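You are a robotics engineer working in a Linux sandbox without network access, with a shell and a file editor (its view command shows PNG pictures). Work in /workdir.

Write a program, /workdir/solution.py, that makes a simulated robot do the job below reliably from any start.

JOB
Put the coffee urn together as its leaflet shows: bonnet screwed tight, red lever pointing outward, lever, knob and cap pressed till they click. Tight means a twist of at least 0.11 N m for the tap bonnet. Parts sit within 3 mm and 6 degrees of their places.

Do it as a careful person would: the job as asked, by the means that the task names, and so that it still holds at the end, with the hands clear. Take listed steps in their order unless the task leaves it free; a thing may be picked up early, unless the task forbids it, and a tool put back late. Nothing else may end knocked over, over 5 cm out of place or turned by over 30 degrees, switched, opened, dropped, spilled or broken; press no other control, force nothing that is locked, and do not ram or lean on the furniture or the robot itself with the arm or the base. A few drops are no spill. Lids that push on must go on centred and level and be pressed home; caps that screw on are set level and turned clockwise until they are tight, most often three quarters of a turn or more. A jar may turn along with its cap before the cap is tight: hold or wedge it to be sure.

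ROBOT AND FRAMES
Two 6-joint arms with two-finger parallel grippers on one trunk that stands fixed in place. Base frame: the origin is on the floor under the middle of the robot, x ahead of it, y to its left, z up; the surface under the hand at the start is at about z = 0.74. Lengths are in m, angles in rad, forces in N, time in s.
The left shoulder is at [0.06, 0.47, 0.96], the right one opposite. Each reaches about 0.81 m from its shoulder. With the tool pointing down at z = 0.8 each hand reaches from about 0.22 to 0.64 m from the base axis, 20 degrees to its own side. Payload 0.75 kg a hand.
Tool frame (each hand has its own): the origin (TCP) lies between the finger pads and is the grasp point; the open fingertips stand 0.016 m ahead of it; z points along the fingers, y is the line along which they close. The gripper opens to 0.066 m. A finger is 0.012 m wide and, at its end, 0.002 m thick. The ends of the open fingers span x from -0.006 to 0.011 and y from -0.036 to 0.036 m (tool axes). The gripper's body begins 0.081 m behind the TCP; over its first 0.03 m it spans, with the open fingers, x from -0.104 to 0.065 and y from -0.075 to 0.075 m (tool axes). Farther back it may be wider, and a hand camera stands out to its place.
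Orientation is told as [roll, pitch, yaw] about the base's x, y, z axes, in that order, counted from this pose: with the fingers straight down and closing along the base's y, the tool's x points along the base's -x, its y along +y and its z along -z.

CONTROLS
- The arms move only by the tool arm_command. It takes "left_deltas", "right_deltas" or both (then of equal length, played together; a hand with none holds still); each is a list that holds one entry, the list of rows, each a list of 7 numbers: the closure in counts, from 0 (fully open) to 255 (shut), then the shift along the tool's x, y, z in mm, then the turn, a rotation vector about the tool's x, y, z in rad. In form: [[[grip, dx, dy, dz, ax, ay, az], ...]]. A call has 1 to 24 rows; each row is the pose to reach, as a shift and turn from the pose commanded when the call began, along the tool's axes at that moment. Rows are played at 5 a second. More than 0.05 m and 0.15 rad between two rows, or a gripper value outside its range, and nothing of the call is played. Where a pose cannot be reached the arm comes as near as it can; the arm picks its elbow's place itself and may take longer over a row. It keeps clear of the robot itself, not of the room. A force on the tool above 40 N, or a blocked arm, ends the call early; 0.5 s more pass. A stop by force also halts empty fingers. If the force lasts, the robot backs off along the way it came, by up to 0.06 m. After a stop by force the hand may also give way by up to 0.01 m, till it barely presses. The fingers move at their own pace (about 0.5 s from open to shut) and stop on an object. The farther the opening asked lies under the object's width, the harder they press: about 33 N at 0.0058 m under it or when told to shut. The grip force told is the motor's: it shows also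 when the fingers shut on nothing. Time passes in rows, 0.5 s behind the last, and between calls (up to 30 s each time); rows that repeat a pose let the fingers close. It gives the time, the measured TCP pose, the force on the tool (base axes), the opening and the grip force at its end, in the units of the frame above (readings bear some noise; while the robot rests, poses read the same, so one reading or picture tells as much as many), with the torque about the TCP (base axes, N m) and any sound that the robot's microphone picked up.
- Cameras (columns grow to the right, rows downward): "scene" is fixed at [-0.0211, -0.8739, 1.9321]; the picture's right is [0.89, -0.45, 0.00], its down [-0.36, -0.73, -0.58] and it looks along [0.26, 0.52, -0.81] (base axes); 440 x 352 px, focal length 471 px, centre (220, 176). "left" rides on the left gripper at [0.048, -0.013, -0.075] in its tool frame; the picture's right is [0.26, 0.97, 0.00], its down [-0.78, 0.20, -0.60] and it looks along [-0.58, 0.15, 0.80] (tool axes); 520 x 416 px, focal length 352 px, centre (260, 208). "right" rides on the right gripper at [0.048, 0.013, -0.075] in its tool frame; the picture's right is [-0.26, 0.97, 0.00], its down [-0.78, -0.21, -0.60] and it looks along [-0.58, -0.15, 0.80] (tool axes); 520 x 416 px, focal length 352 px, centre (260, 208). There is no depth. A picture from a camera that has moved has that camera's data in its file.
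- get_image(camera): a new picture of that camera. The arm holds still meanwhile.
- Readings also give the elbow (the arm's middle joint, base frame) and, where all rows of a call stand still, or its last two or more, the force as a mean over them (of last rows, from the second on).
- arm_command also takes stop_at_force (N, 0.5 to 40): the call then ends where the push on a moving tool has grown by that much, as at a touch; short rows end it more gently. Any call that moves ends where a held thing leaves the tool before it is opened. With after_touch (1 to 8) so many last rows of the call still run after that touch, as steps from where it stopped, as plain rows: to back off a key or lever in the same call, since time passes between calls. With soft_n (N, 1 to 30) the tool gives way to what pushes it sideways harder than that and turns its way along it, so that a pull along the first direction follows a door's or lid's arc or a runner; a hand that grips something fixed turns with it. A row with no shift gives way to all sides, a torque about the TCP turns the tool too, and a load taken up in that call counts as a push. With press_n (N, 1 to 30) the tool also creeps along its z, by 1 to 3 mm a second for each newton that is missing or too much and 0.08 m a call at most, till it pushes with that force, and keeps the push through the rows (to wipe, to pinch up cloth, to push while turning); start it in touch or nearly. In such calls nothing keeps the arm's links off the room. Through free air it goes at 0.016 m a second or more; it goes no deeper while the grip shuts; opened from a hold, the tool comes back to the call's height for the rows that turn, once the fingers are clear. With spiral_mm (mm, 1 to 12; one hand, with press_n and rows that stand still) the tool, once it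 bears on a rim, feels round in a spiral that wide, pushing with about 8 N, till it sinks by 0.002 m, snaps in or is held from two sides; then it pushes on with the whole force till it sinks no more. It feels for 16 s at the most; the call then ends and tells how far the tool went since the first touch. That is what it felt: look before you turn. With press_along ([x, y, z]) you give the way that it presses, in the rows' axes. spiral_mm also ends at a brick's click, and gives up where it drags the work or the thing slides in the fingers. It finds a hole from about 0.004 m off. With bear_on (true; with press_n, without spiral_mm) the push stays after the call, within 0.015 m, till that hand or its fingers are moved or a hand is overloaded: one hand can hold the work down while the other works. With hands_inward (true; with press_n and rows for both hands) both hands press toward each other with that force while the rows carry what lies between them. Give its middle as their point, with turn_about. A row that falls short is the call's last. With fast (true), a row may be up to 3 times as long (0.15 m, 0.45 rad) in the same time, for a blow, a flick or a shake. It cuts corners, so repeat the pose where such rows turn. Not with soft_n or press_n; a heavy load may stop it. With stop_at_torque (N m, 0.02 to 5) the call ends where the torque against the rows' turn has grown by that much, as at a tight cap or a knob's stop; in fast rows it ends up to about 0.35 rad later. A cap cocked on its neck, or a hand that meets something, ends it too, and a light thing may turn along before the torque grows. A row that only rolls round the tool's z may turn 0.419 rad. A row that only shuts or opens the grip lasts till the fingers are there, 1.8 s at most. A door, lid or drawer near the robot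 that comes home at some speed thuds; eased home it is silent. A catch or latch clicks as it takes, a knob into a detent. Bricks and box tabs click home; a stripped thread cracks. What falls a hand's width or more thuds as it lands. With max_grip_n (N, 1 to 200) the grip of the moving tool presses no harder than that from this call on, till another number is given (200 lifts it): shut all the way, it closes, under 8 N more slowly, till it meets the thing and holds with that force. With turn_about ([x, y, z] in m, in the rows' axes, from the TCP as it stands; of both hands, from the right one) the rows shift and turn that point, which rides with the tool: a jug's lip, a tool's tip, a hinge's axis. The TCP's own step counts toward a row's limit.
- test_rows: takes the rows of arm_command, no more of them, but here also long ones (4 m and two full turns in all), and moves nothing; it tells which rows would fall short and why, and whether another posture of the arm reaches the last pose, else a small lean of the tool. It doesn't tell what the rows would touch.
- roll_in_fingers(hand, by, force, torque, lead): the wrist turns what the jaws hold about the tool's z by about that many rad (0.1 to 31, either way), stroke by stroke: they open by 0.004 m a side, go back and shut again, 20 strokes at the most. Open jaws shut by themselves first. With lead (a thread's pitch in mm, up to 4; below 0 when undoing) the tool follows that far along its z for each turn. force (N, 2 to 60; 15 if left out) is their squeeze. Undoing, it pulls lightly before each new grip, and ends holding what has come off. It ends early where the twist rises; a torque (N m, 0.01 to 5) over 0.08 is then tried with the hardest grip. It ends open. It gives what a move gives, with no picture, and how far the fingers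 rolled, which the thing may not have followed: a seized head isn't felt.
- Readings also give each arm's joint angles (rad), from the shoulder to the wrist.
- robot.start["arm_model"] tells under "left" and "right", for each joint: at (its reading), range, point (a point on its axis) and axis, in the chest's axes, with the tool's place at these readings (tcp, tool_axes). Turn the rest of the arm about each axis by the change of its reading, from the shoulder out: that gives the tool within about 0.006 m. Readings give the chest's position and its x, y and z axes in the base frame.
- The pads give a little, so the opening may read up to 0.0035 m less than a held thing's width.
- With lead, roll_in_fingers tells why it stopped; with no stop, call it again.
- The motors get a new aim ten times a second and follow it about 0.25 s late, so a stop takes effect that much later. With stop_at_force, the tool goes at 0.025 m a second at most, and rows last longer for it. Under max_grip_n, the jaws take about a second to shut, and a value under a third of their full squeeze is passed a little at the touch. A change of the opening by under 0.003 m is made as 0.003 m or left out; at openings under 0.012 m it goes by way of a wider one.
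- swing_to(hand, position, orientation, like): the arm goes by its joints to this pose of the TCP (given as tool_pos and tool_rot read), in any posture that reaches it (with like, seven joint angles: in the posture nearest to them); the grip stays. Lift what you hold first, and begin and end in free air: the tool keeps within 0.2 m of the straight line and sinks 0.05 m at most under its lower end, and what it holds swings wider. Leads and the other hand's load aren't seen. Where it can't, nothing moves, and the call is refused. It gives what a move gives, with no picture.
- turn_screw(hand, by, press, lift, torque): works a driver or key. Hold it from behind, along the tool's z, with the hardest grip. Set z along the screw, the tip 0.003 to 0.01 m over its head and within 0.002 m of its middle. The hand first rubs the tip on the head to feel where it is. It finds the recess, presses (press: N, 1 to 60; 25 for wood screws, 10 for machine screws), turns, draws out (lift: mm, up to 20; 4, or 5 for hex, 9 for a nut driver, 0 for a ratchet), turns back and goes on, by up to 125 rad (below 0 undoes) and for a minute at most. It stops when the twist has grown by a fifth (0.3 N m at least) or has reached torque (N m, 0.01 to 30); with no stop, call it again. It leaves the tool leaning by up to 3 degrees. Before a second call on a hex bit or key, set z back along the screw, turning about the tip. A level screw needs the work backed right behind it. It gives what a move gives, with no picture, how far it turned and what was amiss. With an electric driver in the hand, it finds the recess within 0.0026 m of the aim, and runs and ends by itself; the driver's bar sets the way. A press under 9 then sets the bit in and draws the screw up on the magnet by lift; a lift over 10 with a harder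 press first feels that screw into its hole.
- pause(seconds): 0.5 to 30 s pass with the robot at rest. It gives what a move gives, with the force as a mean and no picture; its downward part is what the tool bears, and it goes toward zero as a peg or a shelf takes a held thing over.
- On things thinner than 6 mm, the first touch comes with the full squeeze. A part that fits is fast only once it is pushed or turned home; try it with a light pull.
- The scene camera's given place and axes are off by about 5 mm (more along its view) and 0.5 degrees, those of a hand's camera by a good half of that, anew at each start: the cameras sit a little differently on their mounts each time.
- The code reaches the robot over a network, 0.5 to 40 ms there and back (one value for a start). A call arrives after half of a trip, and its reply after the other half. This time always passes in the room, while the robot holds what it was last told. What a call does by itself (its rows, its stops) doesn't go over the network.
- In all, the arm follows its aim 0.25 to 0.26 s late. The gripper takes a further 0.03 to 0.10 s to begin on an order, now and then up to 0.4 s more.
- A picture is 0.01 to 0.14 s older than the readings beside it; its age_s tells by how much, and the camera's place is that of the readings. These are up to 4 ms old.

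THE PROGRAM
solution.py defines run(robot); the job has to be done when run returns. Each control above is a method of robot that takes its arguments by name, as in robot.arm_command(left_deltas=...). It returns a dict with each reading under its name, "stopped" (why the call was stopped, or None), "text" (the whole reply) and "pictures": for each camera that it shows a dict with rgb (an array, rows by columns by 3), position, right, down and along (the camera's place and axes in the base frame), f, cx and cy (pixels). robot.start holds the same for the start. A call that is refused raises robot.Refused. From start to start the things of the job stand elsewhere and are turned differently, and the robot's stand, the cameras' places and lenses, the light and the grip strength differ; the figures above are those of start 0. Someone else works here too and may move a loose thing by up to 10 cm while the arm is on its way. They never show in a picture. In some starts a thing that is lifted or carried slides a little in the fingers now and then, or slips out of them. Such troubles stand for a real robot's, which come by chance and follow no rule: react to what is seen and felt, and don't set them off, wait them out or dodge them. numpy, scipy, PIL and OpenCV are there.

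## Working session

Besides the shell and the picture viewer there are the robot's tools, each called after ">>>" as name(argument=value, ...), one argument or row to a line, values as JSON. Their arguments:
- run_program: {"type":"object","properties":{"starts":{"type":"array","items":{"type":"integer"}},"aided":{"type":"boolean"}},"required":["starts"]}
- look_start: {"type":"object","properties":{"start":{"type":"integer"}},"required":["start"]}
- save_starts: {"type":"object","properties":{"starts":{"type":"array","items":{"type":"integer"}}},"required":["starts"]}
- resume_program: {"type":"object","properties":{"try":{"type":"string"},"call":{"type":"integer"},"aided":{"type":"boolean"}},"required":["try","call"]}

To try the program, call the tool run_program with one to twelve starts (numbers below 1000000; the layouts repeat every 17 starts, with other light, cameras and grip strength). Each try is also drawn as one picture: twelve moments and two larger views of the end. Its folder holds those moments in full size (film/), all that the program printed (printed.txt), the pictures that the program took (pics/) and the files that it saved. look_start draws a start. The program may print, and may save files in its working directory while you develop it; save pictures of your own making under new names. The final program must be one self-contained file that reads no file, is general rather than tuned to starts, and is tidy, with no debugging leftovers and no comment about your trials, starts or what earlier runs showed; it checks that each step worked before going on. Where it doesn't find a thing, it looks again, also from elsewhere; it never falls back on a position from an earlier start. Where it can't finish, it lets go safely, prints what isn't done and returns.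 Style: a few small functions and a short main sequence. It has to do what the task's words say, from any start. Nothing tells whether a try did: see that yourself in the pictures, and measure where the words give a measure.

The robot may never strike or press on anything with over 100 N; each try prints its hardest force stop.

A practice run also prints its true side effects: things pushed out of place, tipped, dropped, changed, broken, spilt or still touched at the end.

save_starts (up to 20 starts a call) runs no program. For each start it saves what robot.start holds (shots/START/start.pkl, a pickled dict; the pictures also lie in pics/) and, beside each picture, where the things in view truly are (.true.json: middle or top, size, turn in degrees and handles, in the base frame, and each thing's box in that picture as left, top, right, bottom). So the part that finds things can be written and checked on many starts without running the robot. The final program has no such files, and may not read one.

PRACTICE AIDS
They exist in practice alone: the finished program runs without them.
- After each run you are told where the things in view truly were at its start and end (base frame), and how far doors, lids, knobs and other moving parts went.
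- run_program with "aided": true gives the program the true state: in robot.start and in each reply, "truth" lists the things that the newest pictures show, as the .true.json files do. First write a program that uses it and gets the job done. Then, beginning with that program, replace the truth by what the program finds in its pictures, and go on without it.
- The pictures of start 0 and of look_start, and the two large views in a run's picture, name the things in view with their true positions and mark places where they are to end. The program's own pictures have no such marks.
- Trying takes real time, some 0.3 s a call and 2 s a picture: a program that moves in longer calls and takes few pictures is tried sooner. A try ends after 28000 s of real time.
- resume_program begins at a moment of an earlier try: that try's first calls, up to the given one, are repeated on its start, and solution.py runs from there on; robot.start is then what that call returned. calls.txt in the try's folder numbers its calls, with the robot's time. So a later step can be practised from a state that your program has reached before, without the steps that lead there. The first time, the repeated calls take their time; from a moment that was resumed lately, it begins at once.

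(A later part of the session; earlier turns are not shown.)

View /workdir/view/a.png

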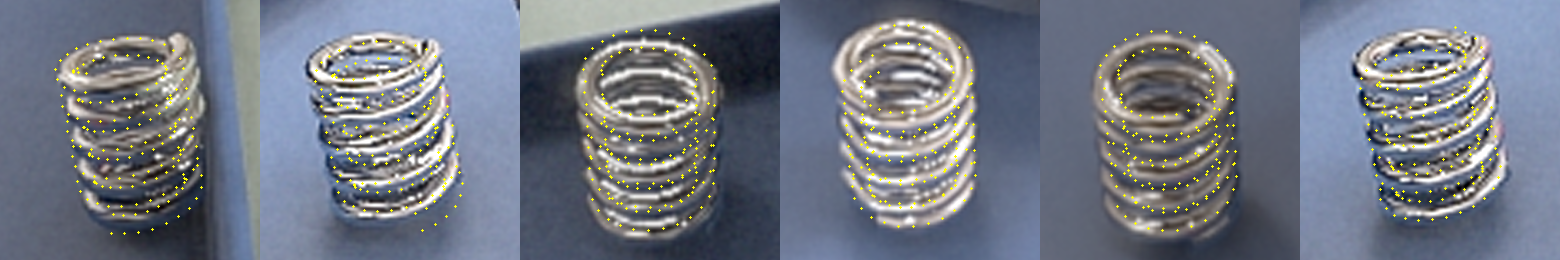

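```bash
cd /workdir; wc -l src/*.py; ls runs | tail -8; cat dev/mk.sh
```

```text
  161 src/a_kin.py
  175 src/b_view.py
  233 src/c_model.py
  125 src/d_arm.py
  261 src/e_plan.py
  134 src/f_find.py
  138 src/g_cell.py
  183 src/h_moves.py
  239 src/i_steps.py
   50 src/j_main.py
 1699 total
018_start34
018_start35
018_start38
018_start46
019_start34
019_start35
019_start42
019_start46
#!/bin/bash
# usage: mk.sh [dev tails...]
cd /workdir; cat src/*.py > solution.py; for t in "$@"; do cat dev/$t.py >> solution.py; done; python3 -m py_compile solution.py && wc -l solution.py
```

```bash
cd /workdir; cat src/a_kin.py src/b_view.py
```

```text
"""Assembles the coffee urn with two arms, guided by the hand cameras."""
import contextlib
import itertools
from dataclasses import dataclass, replace

import cv2
import numpy as np
from scipy.optimize import least_squares
from scipy.spatial.transform import Rotation

MM = 0.001
TABLE = 0.74
UP = np.array([0.0, 0.0, 1.0])
FINGERS_DOWN = np.diag([-1.0, 1.0, -1.0])
JOINT_LOW = np.array([-3.0, -1.75, 0.36, -2.9, -1.75, -2.95])
JOINT_HIGH = np.array([3.0, 1.18, 3.0, 2.9, 2.13, 2.95])
JOINT_STIFFNESS = np.array([50, 265, 227, 12, 37, 10])


class Trouble(Exception):
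    """A step did not work out."""


# ---------------------------------------------------------------- geometry

def rot(vector):
    return cv2.Rodrigues(np.asarray(vector, float))[0]


def rotvec(R):
    return Rotation.from_matrix(R).as_rotvec()


def rot_y(a):
    return rot([0, a, 0])


def rot_z(a):
    return rot([0, 0, a])


def wrap(a):
    return (a + np.pi) % (2 * np.pi) - np.pi


def norm(v):
    return np.linalg.norm(v, axis=-1)


def unit(v):
    return v / (norm(v)[..., None] + 1e-12)


def bearing(v):
    return np.arctan2(v[1], v[0])


class Pose:
    """A rigid frame. `a @ b` chains frames and `a + v` shifts one."""

    def __init__(self, p=(0, 0, 0), R=np.eye(3)):
        self.p, self.R = np.array(p, float), R

    def __matmul__(self, other):
        return Pose(self.out(other.p), self.R @ other.R)

    def __add__(self, shift):
        return Pose(self.p + shift, self.R)

    def inv(self):
        return Pose(-self.p @ self.R, self.R.T)

    def out(self, points):
        return points @ self.R.T + self.p

    def into(self, points):
        return (points - self.p) @ self.R

    def nudged(self, twist):
        return Pose(self.p + twist[:3], rot(twist[3:]) @ self.R)

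    def twist_to(self, other):
        return np.r_[other.p - self.p, rotvec(other.R @ self.R.T)]

    def turned(self, angle, centre):
        return Pose(centre, rot_z(angle)) @ (self + -centre)

    @property
    def axis(self):
        return self.R[:, 2]

    @property
    def yaw(self):
        return bearing(self.R[:, 0])

    @property
    def lean(self):
        return np.arccos(np.clip(self.R[2, 2], -1, 1))


def hand_pose(p, heading, tilt):
    """Fingers down at p, their tips leaning by tilt toward the heading."""
    return Pose(p, rot_z(heading) @ rot_y(-tilt) @ FINGERS_DOWN)


# -------------------------------------------------------------- kinematics

def shoulder(side):
    return np.array([0.06, 0.47 * side, 0.96])


def links(side, q):
    """The tool's pose, and each joint's axis and place. side: 1 left, -1 right."""
    waist = rot_z(-side * q[0])
    upper = waist @ rot_y(q[1])
    fore = upper @ rot_y(q[2])
    rolled = fore @ rot_z(-side * q[3])
    tool = rolled @ rot_y(q[4]) @ rot_z(-side * q[5])
    top = shoulder(side)
    elbow = top + upper @ [0.05955, 0, 0.3]
    wrist = elbow + 0.3 * fore[:, 2]
    axes = [-side * UP, waist[:, 1], waist[:, 1], -side * fore[:, 2], rolled[:, 1], -side * tool[:, 2]]
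    places = [top, top, elbow, wrist, wrist, wrist]
    return Pose(wrist + 0.1997 * tool[:, 2], tool), np.array(axes), np.array(places)


def forward(side, q):
    return links(side, q)[0]


def jacobian(side, q):
    tool, axes, places = links(side, q)
    return np.c_[np.cross(axes, tool.p - places), axes].T


def inverse(side, pose, like=np.zeros(6)):
    """Joint angles for a pose, with the elbow up and the forearm rolled much like `like`. Out of reach, the arm is stretched."""
    wrist = pose.p - 0.1997 * pose.axis - shoulder(side)
    upper, fore, crook = np.hypot(0.05955, 0.3), 0.3, np.arctan2(0.05955, 0.3)
    bend = np.arccos(np.clip((wrist @ wrist - upper**2 - fore**2) / (2 * upper * fore), -1, 1))
    lift = np.arctan2(norm(wrist[:2]), wrist[2]) - np.arctan2(fore * np.sin(bend), upper + fore * np.cos(bend))
    M = (rot_z(bearing(wrist)) @ rot_y(lift + bend)).T @ pose.R
    roll, pitch, spin = -side * bearing(M[:, 2]), np.arccos(np.clip(M[2, 2], -1, 1)), -side * np.arctan2(M[2, 1], -M[2, 0])
    if abs(wrap(roll - like[3])) > np.pi / 2:
        roll, pitch, spin = wrap(roll + np.pi), -pitch, wrap(spin + np.pi)
    return np.array([-side * bearing(wrist), lift - crook, bend + crook, roll, pitch, spin])


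def joint_room(q):
    """How far (rad) the joints stay from the ends of their range and from a straight wrist."""
    return min((q - JOINT_LOW).min(), (JOINT_HIGH - q).min(), abs(q[4]) - 0.25)


def sag_and_friction(side, q):
    """How far each joint rests off its aim under gravity, and the half width of its friction band."""
    tool, axes, places = links(side, q)
    masses = [(0.8, places[1:3].mean(0), 2), (0.9, places[2:4].mean(0), 3), (0.9, tool.out(np.array([-0.012, 0, -0.115])), 6)]
    load = sum((np.cross(centre - places, -9.81 * mass * UP) * axes).sum(1) * (np.arange(6) < joints) for mass, centre, joints in masses)
    sag = load * [0, 2.4, 1.9, 5, 5, 5]
    friction = [1.3, 3.5, 6.5, 4.3, 3.5, 3.5] + np.abs(load) * [0, 1.4, 0, 0, 0, 0]
    return sag / 1000, friction / 1000


# ---------------------------------------------------------------- pictures

def nominal_mount(side):
    along, right = np.array([-0.5767, 0.1528 * side, 0.8025]), np.array([0.2561 * side, 0.9666, 0])
    return Pose([0.0481, -0.0129 * side, -0.075], Rotation.from_matrix(np.c_[right, np.cross(along, right), along]).as_matrix())


def finger_outline(sign, width):
    """A finger's silhouette in the tool frame: root, three corners of the tip, root."""
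    corners = np.array([(24.6, 24.3, -55), (7.5, 1.8, 16), (7.5, 0, 16), (-2.1, 0, 16), (-22.1, 4.2, -55)])
    return (corners * MM + [0, width / 2, 0]) * [1, sign, 1]


def sample(image, pixels):
    """Interpolated values of an image, with its channels along the last axis."""
    flat = pixels.reshape(-1, 2).astype(np.float32)
    padded = np.pad(flat, ((0, 1024 - len(flat) % 1024), (0, 0))).reshape(-1, 1024, 2)
    values = cv2.remap(image, padded, None, cv2.INTER_LINEAR)
    return values.reshape(padded.size // 2, -1)[:len(flat)].reshape(pixels.shape[:-1] + (values.size * 2 // padded.size,))


class View:
    """A hand camera's picture with the readings that go with it."""

    def __init__(self, arm, picture):
        self.arm, self.q, self.width = arm, arm.q, arm.width
        self.rgb, self.f = picture["rgb"], picture["f"]
        self.centre = np.array([picture["cx"], picture["cy"]]) - 0.5
        smooth = cv2.GaussianBlur(np.sqrt(self.rgb.astype(np.float32) + 4), (0, 0), 0.8) * 8
        self.slopes = cv2.Sobel(smooth, -1, 1, 0, ksize=1), cv2.Sobel(smooth, -1, 0, 1, ksize=1)
        self.place()
        self.mask_fingers()

    def place(self):
        self.tool = self.arm.pose_at(self.q)
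        self.camera = self.tool @ self.arm.mount

    def mask_fingers(self):
        hidden = np.zeros(self.rgb.shape[:2], np.uint8)
        for sign in (-1, 1):
            rear = np.array([(21, 7, -35), (21, 60, -35), (-28, 5, -76), (-28, 90, -76)]) * MM
            solid = np.r_[finger_outline(sign, self.width), (rear + [0, self.width / 2, 0]) * [1, sign, 1]]
            pixels = self.pixels(self.tool.out(solid)).round().astype(np.int32)
            for corners in (pixels[:5], pixels[4:]):
                cv2.fillConvexPoly(hidden, cv2.convexHull(corners), 1)
        self.clear = 1 - cv2.dilate(hidden, np.ones((7, 7)))
        self.clear[:3] = self.clear[-3:] = self.clear[:, :3] = self.clear[:, -3:] = 0

    def tints(self):
        """Brightness, blueness and redness of each pixel, all relative to the table's."""
        logs = np.log(cv2.GaussianBlur(self.rgb.astype(np.float32) + 6, (0, 0), 0.7) / self.arm.table_colour)
        return (logs @ [[0, 0, 1], [1, -1, -1], [0, 1, 0]]).astype(np.float32)

    def pixels(self, points):
        local = self.camera.into(points)
        return self.centre + self.f * local[..., :2] / np.maximum(local[..., 2:], 1e-3)

    def on_level(self, pixels, z):
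        """Where the rays through these pixels meet the height z."""
        rays = np.c_[(pixels - self.centre) / self.f, np.ones(len(pixels))] @ self.camera.R.T
        return self.camera.p + rays * (z - self.camera.p[2]) / np.minimum(rays[:, 2:], -1e-3)

    def shows(self, pixels):
        return sample(self.clear, pixels)[..., 0] > 0

    def normals(self, points, tangents):
        pixels = self.pixels(points)
        along = unit(self.pixels(points + 1e-4 * tangents) - pixels)
        return pixels, along[..., ::-1] * [-1, 1]

    def edge_strength(self, pixels, normals):
        """How much more the picture changes across an edge than along it."""
        gx, gy = (sample(slope, pixels) for slope in self.slopes)
        nx, ny = normals[..., :1].astype(np.float32), normals[..., 1:].astype(np.float32)
        return np.maximum(norm(gx * nx + gy * ny) - norm(gx * ny - gy * nx), 0) / np.sqrt(3)

    def nearest_edges(self, pixels, normals, reach):
        """Distance along each normal to the likeliest edge, and a weight for it."""
        steps = np.arange(-reach - 0.5, reach + 0.51, 0.5)
        strength = self.edge_strength(pixels[:, None] + normals[:, None] * steps[:, None], normals[:, None])
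        before, here, after = strength[:, :-2], strength[:, 1:-1], strength[:, 2:]
        score = ((here >= before) & (here > after)) * here / (here + 4) * np.exp(-1.4 * (steps[1:-1] / reach) ** 2)
        best = np.arange(len(pixels)), score.argmax(1)
        a, b, c = before[best], here[best], after[best]
        distance = steps[1:-1][best[1]] + 0.25 * np.clip((a - c) / np.minimum(a - 2 * b + c, -1e-6), -1, 1)
        return distance, (score[best] > 0) * (b / (b + 4)) ** 2 / (1 + (distance / (0.3 * reach)) ** 2)


# ------------------------------------------------------------- calibration

def calibrate_mount(arm, views):
    """Places the camera on the hand so that the open fingers appear where they do."""
    brightest = cv2.GaussianBlur(np.max([view.rgb for view in views], 0)[..., 1], (0, 0), 0.7)
    dark = (brightest < 0.65 * np.median(brightest[:80])).astype(np.uint8)
    outside, inside = (cv2.distanceTransform(part, cv2.DIST_L2, 5) for part in (1 - dark, dark))
    distance = cv2.GaussianBlur(outside - inside + (dark - 0.5).astype(np.float32), (0, 0), 1)
    points = []
    for sign in (-1, 1):
        root, outer, inner, far, far_root = finger_outline(sign, arm.width)
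        points += [np.linspace(outer, 0.55 * outer + 0.45 * root, 14), np.linspace(inner, far, 8)[1:-1],
                   np.linspace(far, 0.5 * (far + far_root), 14)]
    points, view = np.vstack(points), views[0]

    def misfit(shift):
        arm.mount = nominal_mount(arm.side) + shift * MM
        view.place()
        return np.r_[sample(distance, view.pixels(view.tool.out(points)))[:, 0], shift / 3]

    starts = [np.array(shift, float) for shift in itertools.product((-4, 4), repeat=3)]
    fits = [least_squares(misfit, start, loss="cauchy", diff_step=0.03) for start in starts]
    misfit(min(fits, key=lambda result: result.cost).x)


def calibrate_colour(arm, views):
    """Learns how the bare table looks to this camera."""
    grid = np.mgrid[10:510:8, 10:400:8].reshape(2, -1).T.astype(float)
    colours = []
    for view in views:
        x, y, _ = view.on_level(grid, TABLE).T
        colours.append(sample(view.rgb, grid[view.shows(grid) & (x > 0.2) & (x < 0.7) & (np.abs(y) < 0.5)]))
    colours = np.vstack(colours) + 6.0
    arm.table_colour = np.median(colours[colours[:, 2] < 0.98 * colours[:, 1]], 0)


def tray_border(view):
    """Pixels where the blue tray meets the green table."""
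    _, blue, red = view.tints().transpose(2, 0, 1)
    tray = cv2.morphologyEx((blue > 0.2).astype(np.uint8), cv2.MORPH_OPEN, np.ones((3, 3)))
    table = cv2.erode((np.hypot(blue, red) < 0.07).astype(np.uint8), np.ones((5, 5)))
    near = cv2.dilate(table, np.ones((11, 11))) & cv2.dilate(cv2.erode(tray, np.ones((9, 9))), np.ones((15, 15)))
    rims = cv2.findContours(tray, cv2.RETR_EXTERNAL, cv2.CHAIN_APPROX_NONE)[0]
    pixels = np.vstack([np.zeros((0, 2), int)] + [rim[::3, 0] for rim in rims if len(rim) > 150])
    pixels = pixels[near[pixels[:, 1], pixels[:, 0]] > 0].astype(float)
    ground = view.on_level(pixels, TABLE)
    return pixels[view.shows(pixels) & (ground[:, 1] * view.arm.side > 0) & (norm(ground - view.camera.p) < 0.6)]


def outside_tray(tray, points):
    """Signed distance of points from a tray's outline, seen from above."""
    beyond = np.abs(tray.into(points)[..., :2]) - [0.1505, 0.1205]
    return norm(np.maximum(beyond, 0)) + np.minimum(beyond.max(-1), 0) - 0.012


def calibrate_arm(arm, views):
    """Finds the joints' zero errors that make all views agree on the tray. Returns the tray's pose."""
    borders = [tray_border(view) for view in views]
    if sum(len(border) > 30 for border in borders) < 3:
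        raise Trouble("a tray is not in view")
    mount = arm.mount
    spread = np.r_[0.02, 0.007, 0.007, [0.04] * 3, [0.0007] * 3, [0.005] * 3, 0.008, 0.003]

    def misfit(x):
        arm.zero, twist, shift = np.split(x[3:] * spread, [6, 12])
        arm.mount, arm.shift = mount.nudged(twist), np.r_[shift, 0]
        tray, errors = Pose([x[0], x[1], TABLE], rot_z(x[2])), []
        for view, border in zip(views, borders):
            view.place()
            errors.append(np.min([outside_tray(tray, view.on_level(border, TABLE + z)) for z in (0.002, 0.012)], 0))
        return np.concatenate(errors) + 0.0004, tray

    def cost(x, scale):
        errors = misfit(x)[0] / scale
        tool_error = np.mean([view.tool.p - forward(arm.side, view.q).p for view in views], 0)[:2] - [-0.0015, 0]
        return np.r_[0.25 * np.sign(errors) * np.sqrt(np.log1p(errors**2)), x[3:], tool_error / 0.003]

    ground = np.vstack([view.on_level(border, TABLE) for view, border in zip(views, borders)])
    x = np.r_[np.percentile(ground[:, :2], (3, 97), axis=0).mean(0), np.zeros(15)]
    for scale in (0.02, 0.008, 0.003, 0.001):
        x = least_squares(cost, x, args=[scale], x_scale=np.r_[0.01, 0.01, 0.03, np.ones(14)], max_nfev=15).x
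    errors, tray = misfit(x)
    if np.mean(np.abs(errors) < 0.002) < 0.6:
        raise Trouble("the views disagree about a tray")
    return tray
```

```bash
cd /workdir; cat src/c_model.py src/d_arm.py
```

```text
# ------------------------------------------------------------------ shapes

class Lathe:
    """A solid of revolution, given by (radius, height) corners in mm, standing at (x, y)."""

    def __init__(self, corners, at=(0, 0)):
        self.corners = np.array(corners, float).reshape(-1, 2) * MM
        self.origin = Pose(np.r_[at, 0] * MM)
        self.radius, self.top = self.corners.max(0)

    def outline(self, eye, step):
        """Points and tangents of the creases and of the silhouette seen from the eye."""
        pieces, facing = [], bearing(eye)
        for r, z in self.corners[self.corners[:, 0] > 0]:
            a = facing + np.linspace(0, 2 * np.pi, int(np.clip(2 * np.pi * r / step, 10, 120)), endpoint=False)
            pieces.append(np.c_[r * np.cos(a), r * np.sin(a), z + 0 * a, -np.sin(a), np.cos(a), 0 * a])
        for (r0, z0), (r1, z1) in zip(self.corners, self.corners[1:]):
            if z1 - z0 > 0.002:
                cosine = (r0 + (r1 - r0) * (eye[2] - z0) / (z1 - z0)) / (norm(eye[:2]) + 1e-9)
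                for a in facing + np.arccos(cosine) * np.array([-1, 1]) if abs(cosine) < 1 else ():
                    ends = [[(r + 3e-5) * np.cos(a), (r + 3e-5) * np.sin(a), z] for r, z in ((r0, z0), (r1, z1))]
                    pieces.append(segment(*np.array(ends), step))
        return np.vstack(pieces)

    def hides(self, points, eye):
        rays = unit(eye - points)
        (r0, z0), (dr, dz) = self.corners[:-1].T, np.diff(self.corners, axis=0).T
        (x, y, z), (dx, dy, dh) = points.T[:, :, None], rays.T[:, :, None] + 1e-9
        flat = dz == 0
        t = (z0 - z) / dh
        r = np.hypot(x + t * dx, y + t * dy)
        hit = flat & (t > 4e-4) & ((r - r0) * (r - r0 - dr) <= 0)
        dz = np.where(flat, 1, dz)
        g, h = r0 + dr / dz * (z - z0), dr / dz * dh
        a, b, c = dx**2 + dy**2 - h**2 + 1e-12, x * dx + y * dy - g * h, x**2 + y**2 - g**2
        discriminant = b * b - a * c
        for sign in (-1, 1):
            t = (sign * np.sqrt(np.abs(discriminant)) - b) / a
            hit |= ~flat & (discriminant > 1e-12) & (t > 4e-4) & (np.abs((z + t * dh - z0) / dz - 0.5) <= 0.5)
        return hit.any(1)

    def distance(self, points):
        r, z = norm(points[:, :2])[:, None], points[:, 2:]
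        low, high = np.minimum(self.corners[:-1], self.corners[1:]), np.maximum(self.corners[:-1], self.corners[1:])
        inner = np.where(low[:, 0] > 0, low[:, 0], -1)
        gaps = np.maximum(np.maximum(r - high[:, 0], inner - r), np.maximum(z - high[:, 1], -z))
        return gaps.min(1)


class Box:
    """A block between two corners in mm, turned by an angle about the vertical."""

    def __init__(self, low, high, angle=0):
        low, high = np.array(low) * MM, np.array(high) * MM
        self.half, self.origin = (high - low) / 2, Pose(R=rot_z(angle)) @ Pose((low + high) / 2)
        self.radius, self.top = norm(self.half[:2]), high[2]

    def outline(self, eye, step):
        corners = np.array(list(itertools.product((-1, 1), repeat=3)))
        return np.vstack([segment(a * self.half, b * self.half, step)
                          for a, b in itertools.combinations(corners, 2) if (a != b).sum() == 1])

    def hides(self, points, eye):
        rays = unit(eye - points) + 1e-9
        enter, leave = ((sign * np.sign(rays) * (self.half - 1e-4) - points) / rays for sign in (-1, 1))
        return leave.min(1) > np.maximum(enter.max(1), 0)

    def distance(self, points):
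        return (np.abs(points) - self.half).max(1)


def segment(a, b, step):
    count = int(np.clip(norm(b - a) / step, 1, 40))
    return np.c_[a + (b - a) * (np.arange(count)[:, None] + 0.5) / count, np.tile(unit(b - a), (count, 1))]


def peg(x, y, radius, top):
    return Lathe([0, 0, radius, 0, radius, top, 0, top], (x, y))


TAP, GAUGE, POT = (133, 0), (0, 124), (0, 0)
SHAPES = {
    "pot": [Lathe([0, 5, 85.7, 5, 85.7, 26, 80, 27, 80, 174.5, 77.2, 174.5, 77.2, 38, 0, 38])],
    "handles": [Box((78, -21.5, 147), (101.5, 21.5, 155.5), angle) for angle in np.radians([-40, 140])],
    "tap": [Lathe([0, 19.5, 5, 19.5, 5, 33, 13.8, 34, 13.8, 71, 10.4, 71, 8.9, 69.5, 8.9, 46, 0, 46], TAP)],
    "gauge": [Lathe([0, 34.5, 13.8, 34.5, 13.8, 58.3, 11.8, 58.3, 10.4, 57, 10.4, 46, 0, 46], GAUGE)],
    "plunger": [Lathe([0, 0, 7, 0, 8.5, 1.5, 8.5, 27, 11.7, 27, 11.7, 29.3, 3.4, 29.3, 3.4, 65, 0, 65])],
    "spring": [Lathe([4.4, 0, 6.2, 0, 6.2, 16.3, 4.4, 16.3, 4.4, 0])],
    "bonnet": [Lathe([0, 0, 18.3, 0, 18.3, 33.6, 5.9, 33.6, 4.2, 31.8, 4.2, 20, 0, 20])],
    "lever": [Lathe([0, 0, 9, 0, 9, 19.8, 0, 19.8]), Box((6.5, -6.5, 9), (41, 6.5, 17.9))],
    "seal": [Lathe([6.3, 1.3, 7.6, 0, 8.7, 0, 10, 1.3, 10, 25.2, 8.7, 26.5, 7.6, 26.5, 6.3, 25.2, 6.3, 1.3])],
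    "tube": [Lathe([0, 0, 6, 0, 6, 31, 6, 46, 6, 61, 6, 76, 6, 91, 6, 122, 0, 122])],
    "cap": [Lathe([0, 0, 10, 0, 10, 13, 10, 15.5, 8.5, 17, 0, 17])],
    "pump": [Lathe([0, 0, 22, 0, 24.8, 3.6, 6, 16.6, 6, 66, 11, 66, 11, 68.5, 6, 68.5, 6, 144, 4.5, 145.7, 0, 145.7])],
    "basket": [Lathe([0, 0, 55, 0, 55, 47.4, 52.3, 47.4, 52.3, 3.6, 9.8, 3.6, 9.8, 45.5, 6.5, 45.5, 6.5, 1, 0, 1])],
    "spreader": [Lathe([0, 0, 57, 0, 57, 3, 11.7, 3, 11.7, 19, 6.6, 19, 6.6, 1, 0, 1])],
    "lid": [Lathe([0, 0, 75, 0, 75, 9, 83.4, 9, 83.4, 10.5, 20, 23.4, 20, 38.4, 14.1, 38.4, 14.1, 20.5, 0, 20.5])],
    "knob": [Lathe([0, 0, 13, 0, 13, 11, 18, 12.5, 18, 25, 13, 29.4, 0, 29.4])],
    "right tray": [peg(35, -85, 9.6, 29), peg(-29.5, 80.5, 12, 18)],
}
TRAY_RIM = [Box((-163, -133, 0), (163, 133, 4))] + [Box((x - 3, -133, 0), (x + 3, 133, 12.5)) for x in (-160, 160)] \
    + [Box((-163, y - 3, 0), (163, y + 3, 12.5)) for y in (-130, 130)]
FITTINGS = {
    "pot": [Box((78, -7, 36), (125, 7, 58), angle) for angle in (0, np.pi / 2)],
    "right tray": TRAY_RIM + [peg(-30.5, 15.5, 4, 14), peg(-92, 78.5, 4, 14), Box((-127, 69, 0), (-120, 88, 15))],
    "left tray": TRAY_RIM + [Box((-126, y - 4, 0), (-55, y + 4, 12)) for y in (-80.5, 0)],
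}
GLASS = ("tube", "knob")


class Body:
    """A thing of known shape, with its pose and the uncertainty of that pose. It may carry further pieces."""

    def __init__(self, name, pose, pieces=None):
        self.name, self.pose = name, pose
        self.pieces = pieces or {name: Pose()}
        self.covariance = spread(3 * MM, 2 * MM, 0.02, 0.03)
        self.pinch = np.zeros(3)  # the direction in which it is squashed; its square is the share lost

    @property
    def fallen(self):
        return self.pose.lean > 1

    def solids(self, *catalogues):
        for name, place in self.pieces.items():
            for catalogue in catalogues:
                for solid in catalogue.get(name, ()):
                    yield name, solid, self.pose @ place @ solid.origin

    def only(self, names):
        return Body(self.name, self.pose, {name: place for name, place in self.pieces.items() if name in names})

    def edges(self, view, others=(), gap=2.5):
        """Visible points of the outline with their tangents, about `gap` pixels apart."""
        eye, outlines = view.camera.p, []
        screens = [entry for body in (self, *others) if norm(body.pose.p - self.pose.p) < 0.3 for entry in body.solids(SHAPES)]
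        for name, solid, frame in self.solids(SHAPES):
            outline = solid.outline(frame.into(eye), gap * norm(frame.p - eye) / view.f)
            outline = np.c_[frame.out(outline[:, :3]), outline[:, 3:] @ frame.R.T]
            for other, screen, place in screens:
                if other == name or other not in GLASS:
                    outline = outline[~screen.hides(place.into(outline[:, :3]), place.into(eye))]
            outlines.append(outline)
        (points, tangents), pinch = np.hsplit(np.vstack(outlines), 2), self.pose.R @ self.pinch
        return points - np.outer((points - self.pose.p) @ pinch, pinch), tangents


def spread(sideways, height, lean, turn):
    return np.diag(np.square([sideways, sideways, height, lean, lean, turn]))


# ----------------------------------------------------------------- fitting

CAMERA_DOUBT = spread(0.15 * MM, 0.15 * MM, 0, 0)


def outline_match(view, pixels, normals):
    """How well outlines, given along the leading axes, show in the picture: from 0 to 1."""
    shown, strength = view.shows(pixels), view.edge_strength(pixels, normals)
    return (shown * strength / (strength + 4)).sum(-1) / (shown.sum(-1) + 6)


def image_motion(view, points, normals):
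    """Pixels that points move along their normals for each metre of shift."""
    local = view.camera.into(points)
    return (np.c_[normals, -(normals * local[:, :2]).sum(1) / local[:, 2]] * view.f / local[:, 2:]) @ view.camera.R.T


def shown_edges(body, view, others):
    points, tangents = body.edges(view, others)
    pixels, normals = view.normals(points, tangents)
    shown = view.shows(pixels)
    return points[shown], pixels[shown], normals[shown]


def match(body, views, others=()):
    outlines = [(view, *shown_edges(body, view, [other for other in others if other is not body])[1:]) for view in views]
    return np.average([outline_match(*entry) for entry in outlines], weights=[len(entry[1]) + 1 for entry in outlines])


def best_shift(body, views, others):
    """The shift, within the body's uncertainty, at which its outline shows best."""
    outlines = [(view, *shown_edges(body, view, others)) for view in views]
    outlines = [entry for entry in outlines if len(entry[1]) >= 12]
    if not outlines:
        return None
    variances, axes = np.linalg.eigh(body.covariance[:3, :3])
    pixel = min(np.median(norm(points - view.camera.p)) / view.f for view, points, _, _ in outlines)
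    step = max(1.5 * pixel, 0.3 * variances.prod() ** (1 / 6))
    grid = np.array(list(itertools.product(*(step * np.arange(-n, n + 1) for n in 3 * np.sqrt(variances) // step))))
    unlikely = (grid**2 / variances).sum(1)
    shifts, score = grid[unlikely < 10] @ axes.T, -0.005 * unlikely[unlikely < 10]
    for view, points, _, normals in outlines:
        some = slice(None, None, 1 + len(points) // 140)
        score += outline_match(view, view.pixels(points[some] + shifts[:, None]), normals[some]) / len(outlines)
    return shifts[score.argmax()]


def refit(body, views, others=()):
    """Updates the body's pose from pictures. Returns how well its outline shows in them, or 0 when it is out of view."""
    others = [other for other in others if other is not body]
    prior, certainty = body.pose, np.linalg.inv(body.covariance)
    shift = best_shift(body, views, others)
    if shift is None:
        return 0.0
    body.pose = prior + shift
    for reach in (7, 5, 4, 3, 2, 2):
        information, pull = certainty.copy(), certainty @ body.pose.twist_to(prior)
        for view in views:
            points, pixels, normals = shown_edges(body, view, others)
            distance, weight = view.nearest_edges(pixels, normals, reach)
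            weight *= 60 / (weight.sum() + 60)
            motion = image_motion(view, points, normals)
            rows = np.c_[motion, np.cross(points - body.pose.p, motion)]
            evidence = rows.T @ (rows * weight[:, None])
            doubt = np.linalg.inv(np.eye(6) + evidence @ CAMERA_DOUBT)
            information += doubt @ evidence
            pull += doubt @ rows.T @ (weight * distance)
        body.pose = body.pose.nudged(np.linalg.solve(information, pull))
    body.covariance = np.linalg.inv((information + information.T) / 2)
    return match(body, views, others)


def refit_among(body, views, others, guesses):
    """Refits from guesses (pose, uncertainty, handicap) until one is convincing, and keeps the best."""
    fits = []
    for body.pose, body.covariance, handicap in guesses:
        fits.append((refit(body, views, others) - handicap, body.pose))
        score, body.pose = max(fits, key=lambda fit: fit[0])
        if len(fits) > 1 and score > 0.55:
            break


# --------------------------------------------------------------------- arm

class Arm:
    """One arm with its gripper and camera. Poses are those of the real tool, in the base frame."""

    def __init__(self, robot, name):
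        self.robot, self.name, self.side = robot, name, 1 if name == "left" else -1
        self.zero, self.shift, self.mount = np.zeros(6), np.zeros(3), nominal_mount(self.side)
        self.table_colour = None
        self.grip, self.trim = 0, np.zeros(6)
        self.held = self.in_hand = None
        self.clicked = self.steadying = False
        self.take(robot.start)
        self.aim = self.q

    def take(self, reply):
        turn = Rotation.from_euler("xyz", reply[f"{self.name}_tool_rot"]).as_matrix()
        read = Pose(reply[f"{self.name}_tool_pos"], turn @ FINGERS_DOWN)
        self.q = inverse(self.side, read, np.delete(reply[f"{self.name}_joint angles"], 2))
        self.width, self.reply = reply[f"{self.name}_gripper_width"], reply
        self.clicked |= any(word in reply["text"] for word in ("snap", "click"))
        if self.held:
            self.held.pose = self.pose @ self.in_hand

    @property
    def pose(self):
        return self.pose_at(self.q)

    def pose_at(self, q):
        return forward(self.side, q + self.zero) + self.shift

    def joints(self, pose, like=np.zeros(6)):
        return inverse(self.side, pose + -self.shift, like) - self.zero

    def look(self):
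        return View(self, self.robot.get_image(camera=self.name)["pictures"][self.name])

    def order(self, q, travel=0.0, wrench=np.zeros(6)):
        """The aim that brings the soft joints to q after this travel, while the tool exerts the wrench."""
        sag, friction = sag_and_friction(self.side, q)
        bending = jacobian(self.side, q).T @ wrench / JOINT_STIFFNESS
        return q - sag + friction * np.clip(travel / 0.001, -1, 1) + bending + self.trim

    def play(self, aims, **options):
        """Sends the joint aims as rows, with more rows put in where they lie far apart."""
        poses = [forward(self.side, self.aim)]
        for aim in aims:
            poses += line(poses[-1], forward(self.side, aim), 0.04, 0.13)
        for first in range(0, len(poses) - 1, 24):
            rows = [Pose().twist_to(poses[first].inv() @ pose) / [MM, MM, MM, 1, 1, 1] for pose in poses[first + 1:first + 25]]
            self.take(self.robot.arm_command(**{f"{self.name}_deltas": [[[self.grip, *row.tolist()] for row in rows]]}, **options))
            if self.reply["stopped"]:
                self.aim = self.order(self.q)
                return
        self.aim = aims[-1]

    def check(self):
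        stopped = self.reply["stopped"] or ""
        if self.held and (self.width < 0.003 or "left the tool" in stopped):
            name, self.held = self.held.name, None
            raise Trouble(f"the {name} slipped out of the fingers")
        if stopped:
            raise Trouble(f"the {self.name} arm was stopped: {stopped}")

    def ease(self):
        """Stops pushing."""
        self.play([(self.aim + self.order(self.q)) / 2, self.order(self.q)])

    def glide(self, *goals):
        """Moves the tool in straight lines and leaves the joints at ease."""
        poses, q, aims = [self.pose], self.q, []
        for goal in goals:
            poses += line(poses[-1], goal, 0.02, 0.1)
        for pose in poses[1:]:
            before, q = q, self.joints(pose, q)
            aims.append(self.order(q, q - before))
        self.play(aims + aims[-1:] * 2 + [self.order(q)])
        self.check()
        return self.q - q

    def settle(self, goal, tolerance=0.0008):
        """Moves through free air until the readings agree with the goal."""
        for _ in range(4):
            self.trim = np.clip(self.trim - 0.25 * self.glide(goal), -0.005, 0.005)
            error = self.pose.twist_to(goal)
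            if norm(error[:3] * [1, 1, 0.6]) < tolerance and norm(error[3:]) < 0.012:
                break

    def swing(self, q):
        """Goes to q with all joints moving evenly."""
        self.trim *= 0.5
        aim = self.order(q, q - self.q)
        pose = forward(self.side, aim)
        angles = Rotation.from_matrix(pose.R @ FINGERS_DOWN).as_euler("xyz")
        try:
            self.take(self.robot.swing_to(hand=self.name, position=pose.p.tolist(), orientation=angles.tolist(),
                                          like=np.insert(aim, 2, 0).tolist()))
            self.aim = self.order(self.q) if self.reply["stopped"] else aim
        except self.robot.Refused:
            self.play(np.linspace(self.aim, aim, 2 + int(np.abs(aim - self.aim).max() / 0.08))[1:])
        self.check()
        if np.abs(self.q - q).max() > 0.1:
            raise Trouble(f"the {self.name} arm did not get where it should")

    def open(self, width=0.066):
        grip = int(np.clip(255 * (1 - width / 0.066), 0, 255))
        if grip != self.grip:
            self.grip = grip
            self.play([self.order(self.q)])

    def close(self, force):
        self.grip, aim = 255, self.order(self.q)
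        for _ in range(6):
            self.play([aim] * 4, max_grip_n=force)
            if self.reply[f"{self.name}_grasp_force"] > 0.6 * min(force, 20):
                break


def line(start, end, step, turn):
    """Evenly spaced poses after start, up to end."""
    twist = start.twist_to(end)
    count = 1 + int(max(norm(twist[:3]) / step, norm(twist[3:]) / turn))
    return [start.nudged(twist * k / count) for k in range(1, count + 1)]
```

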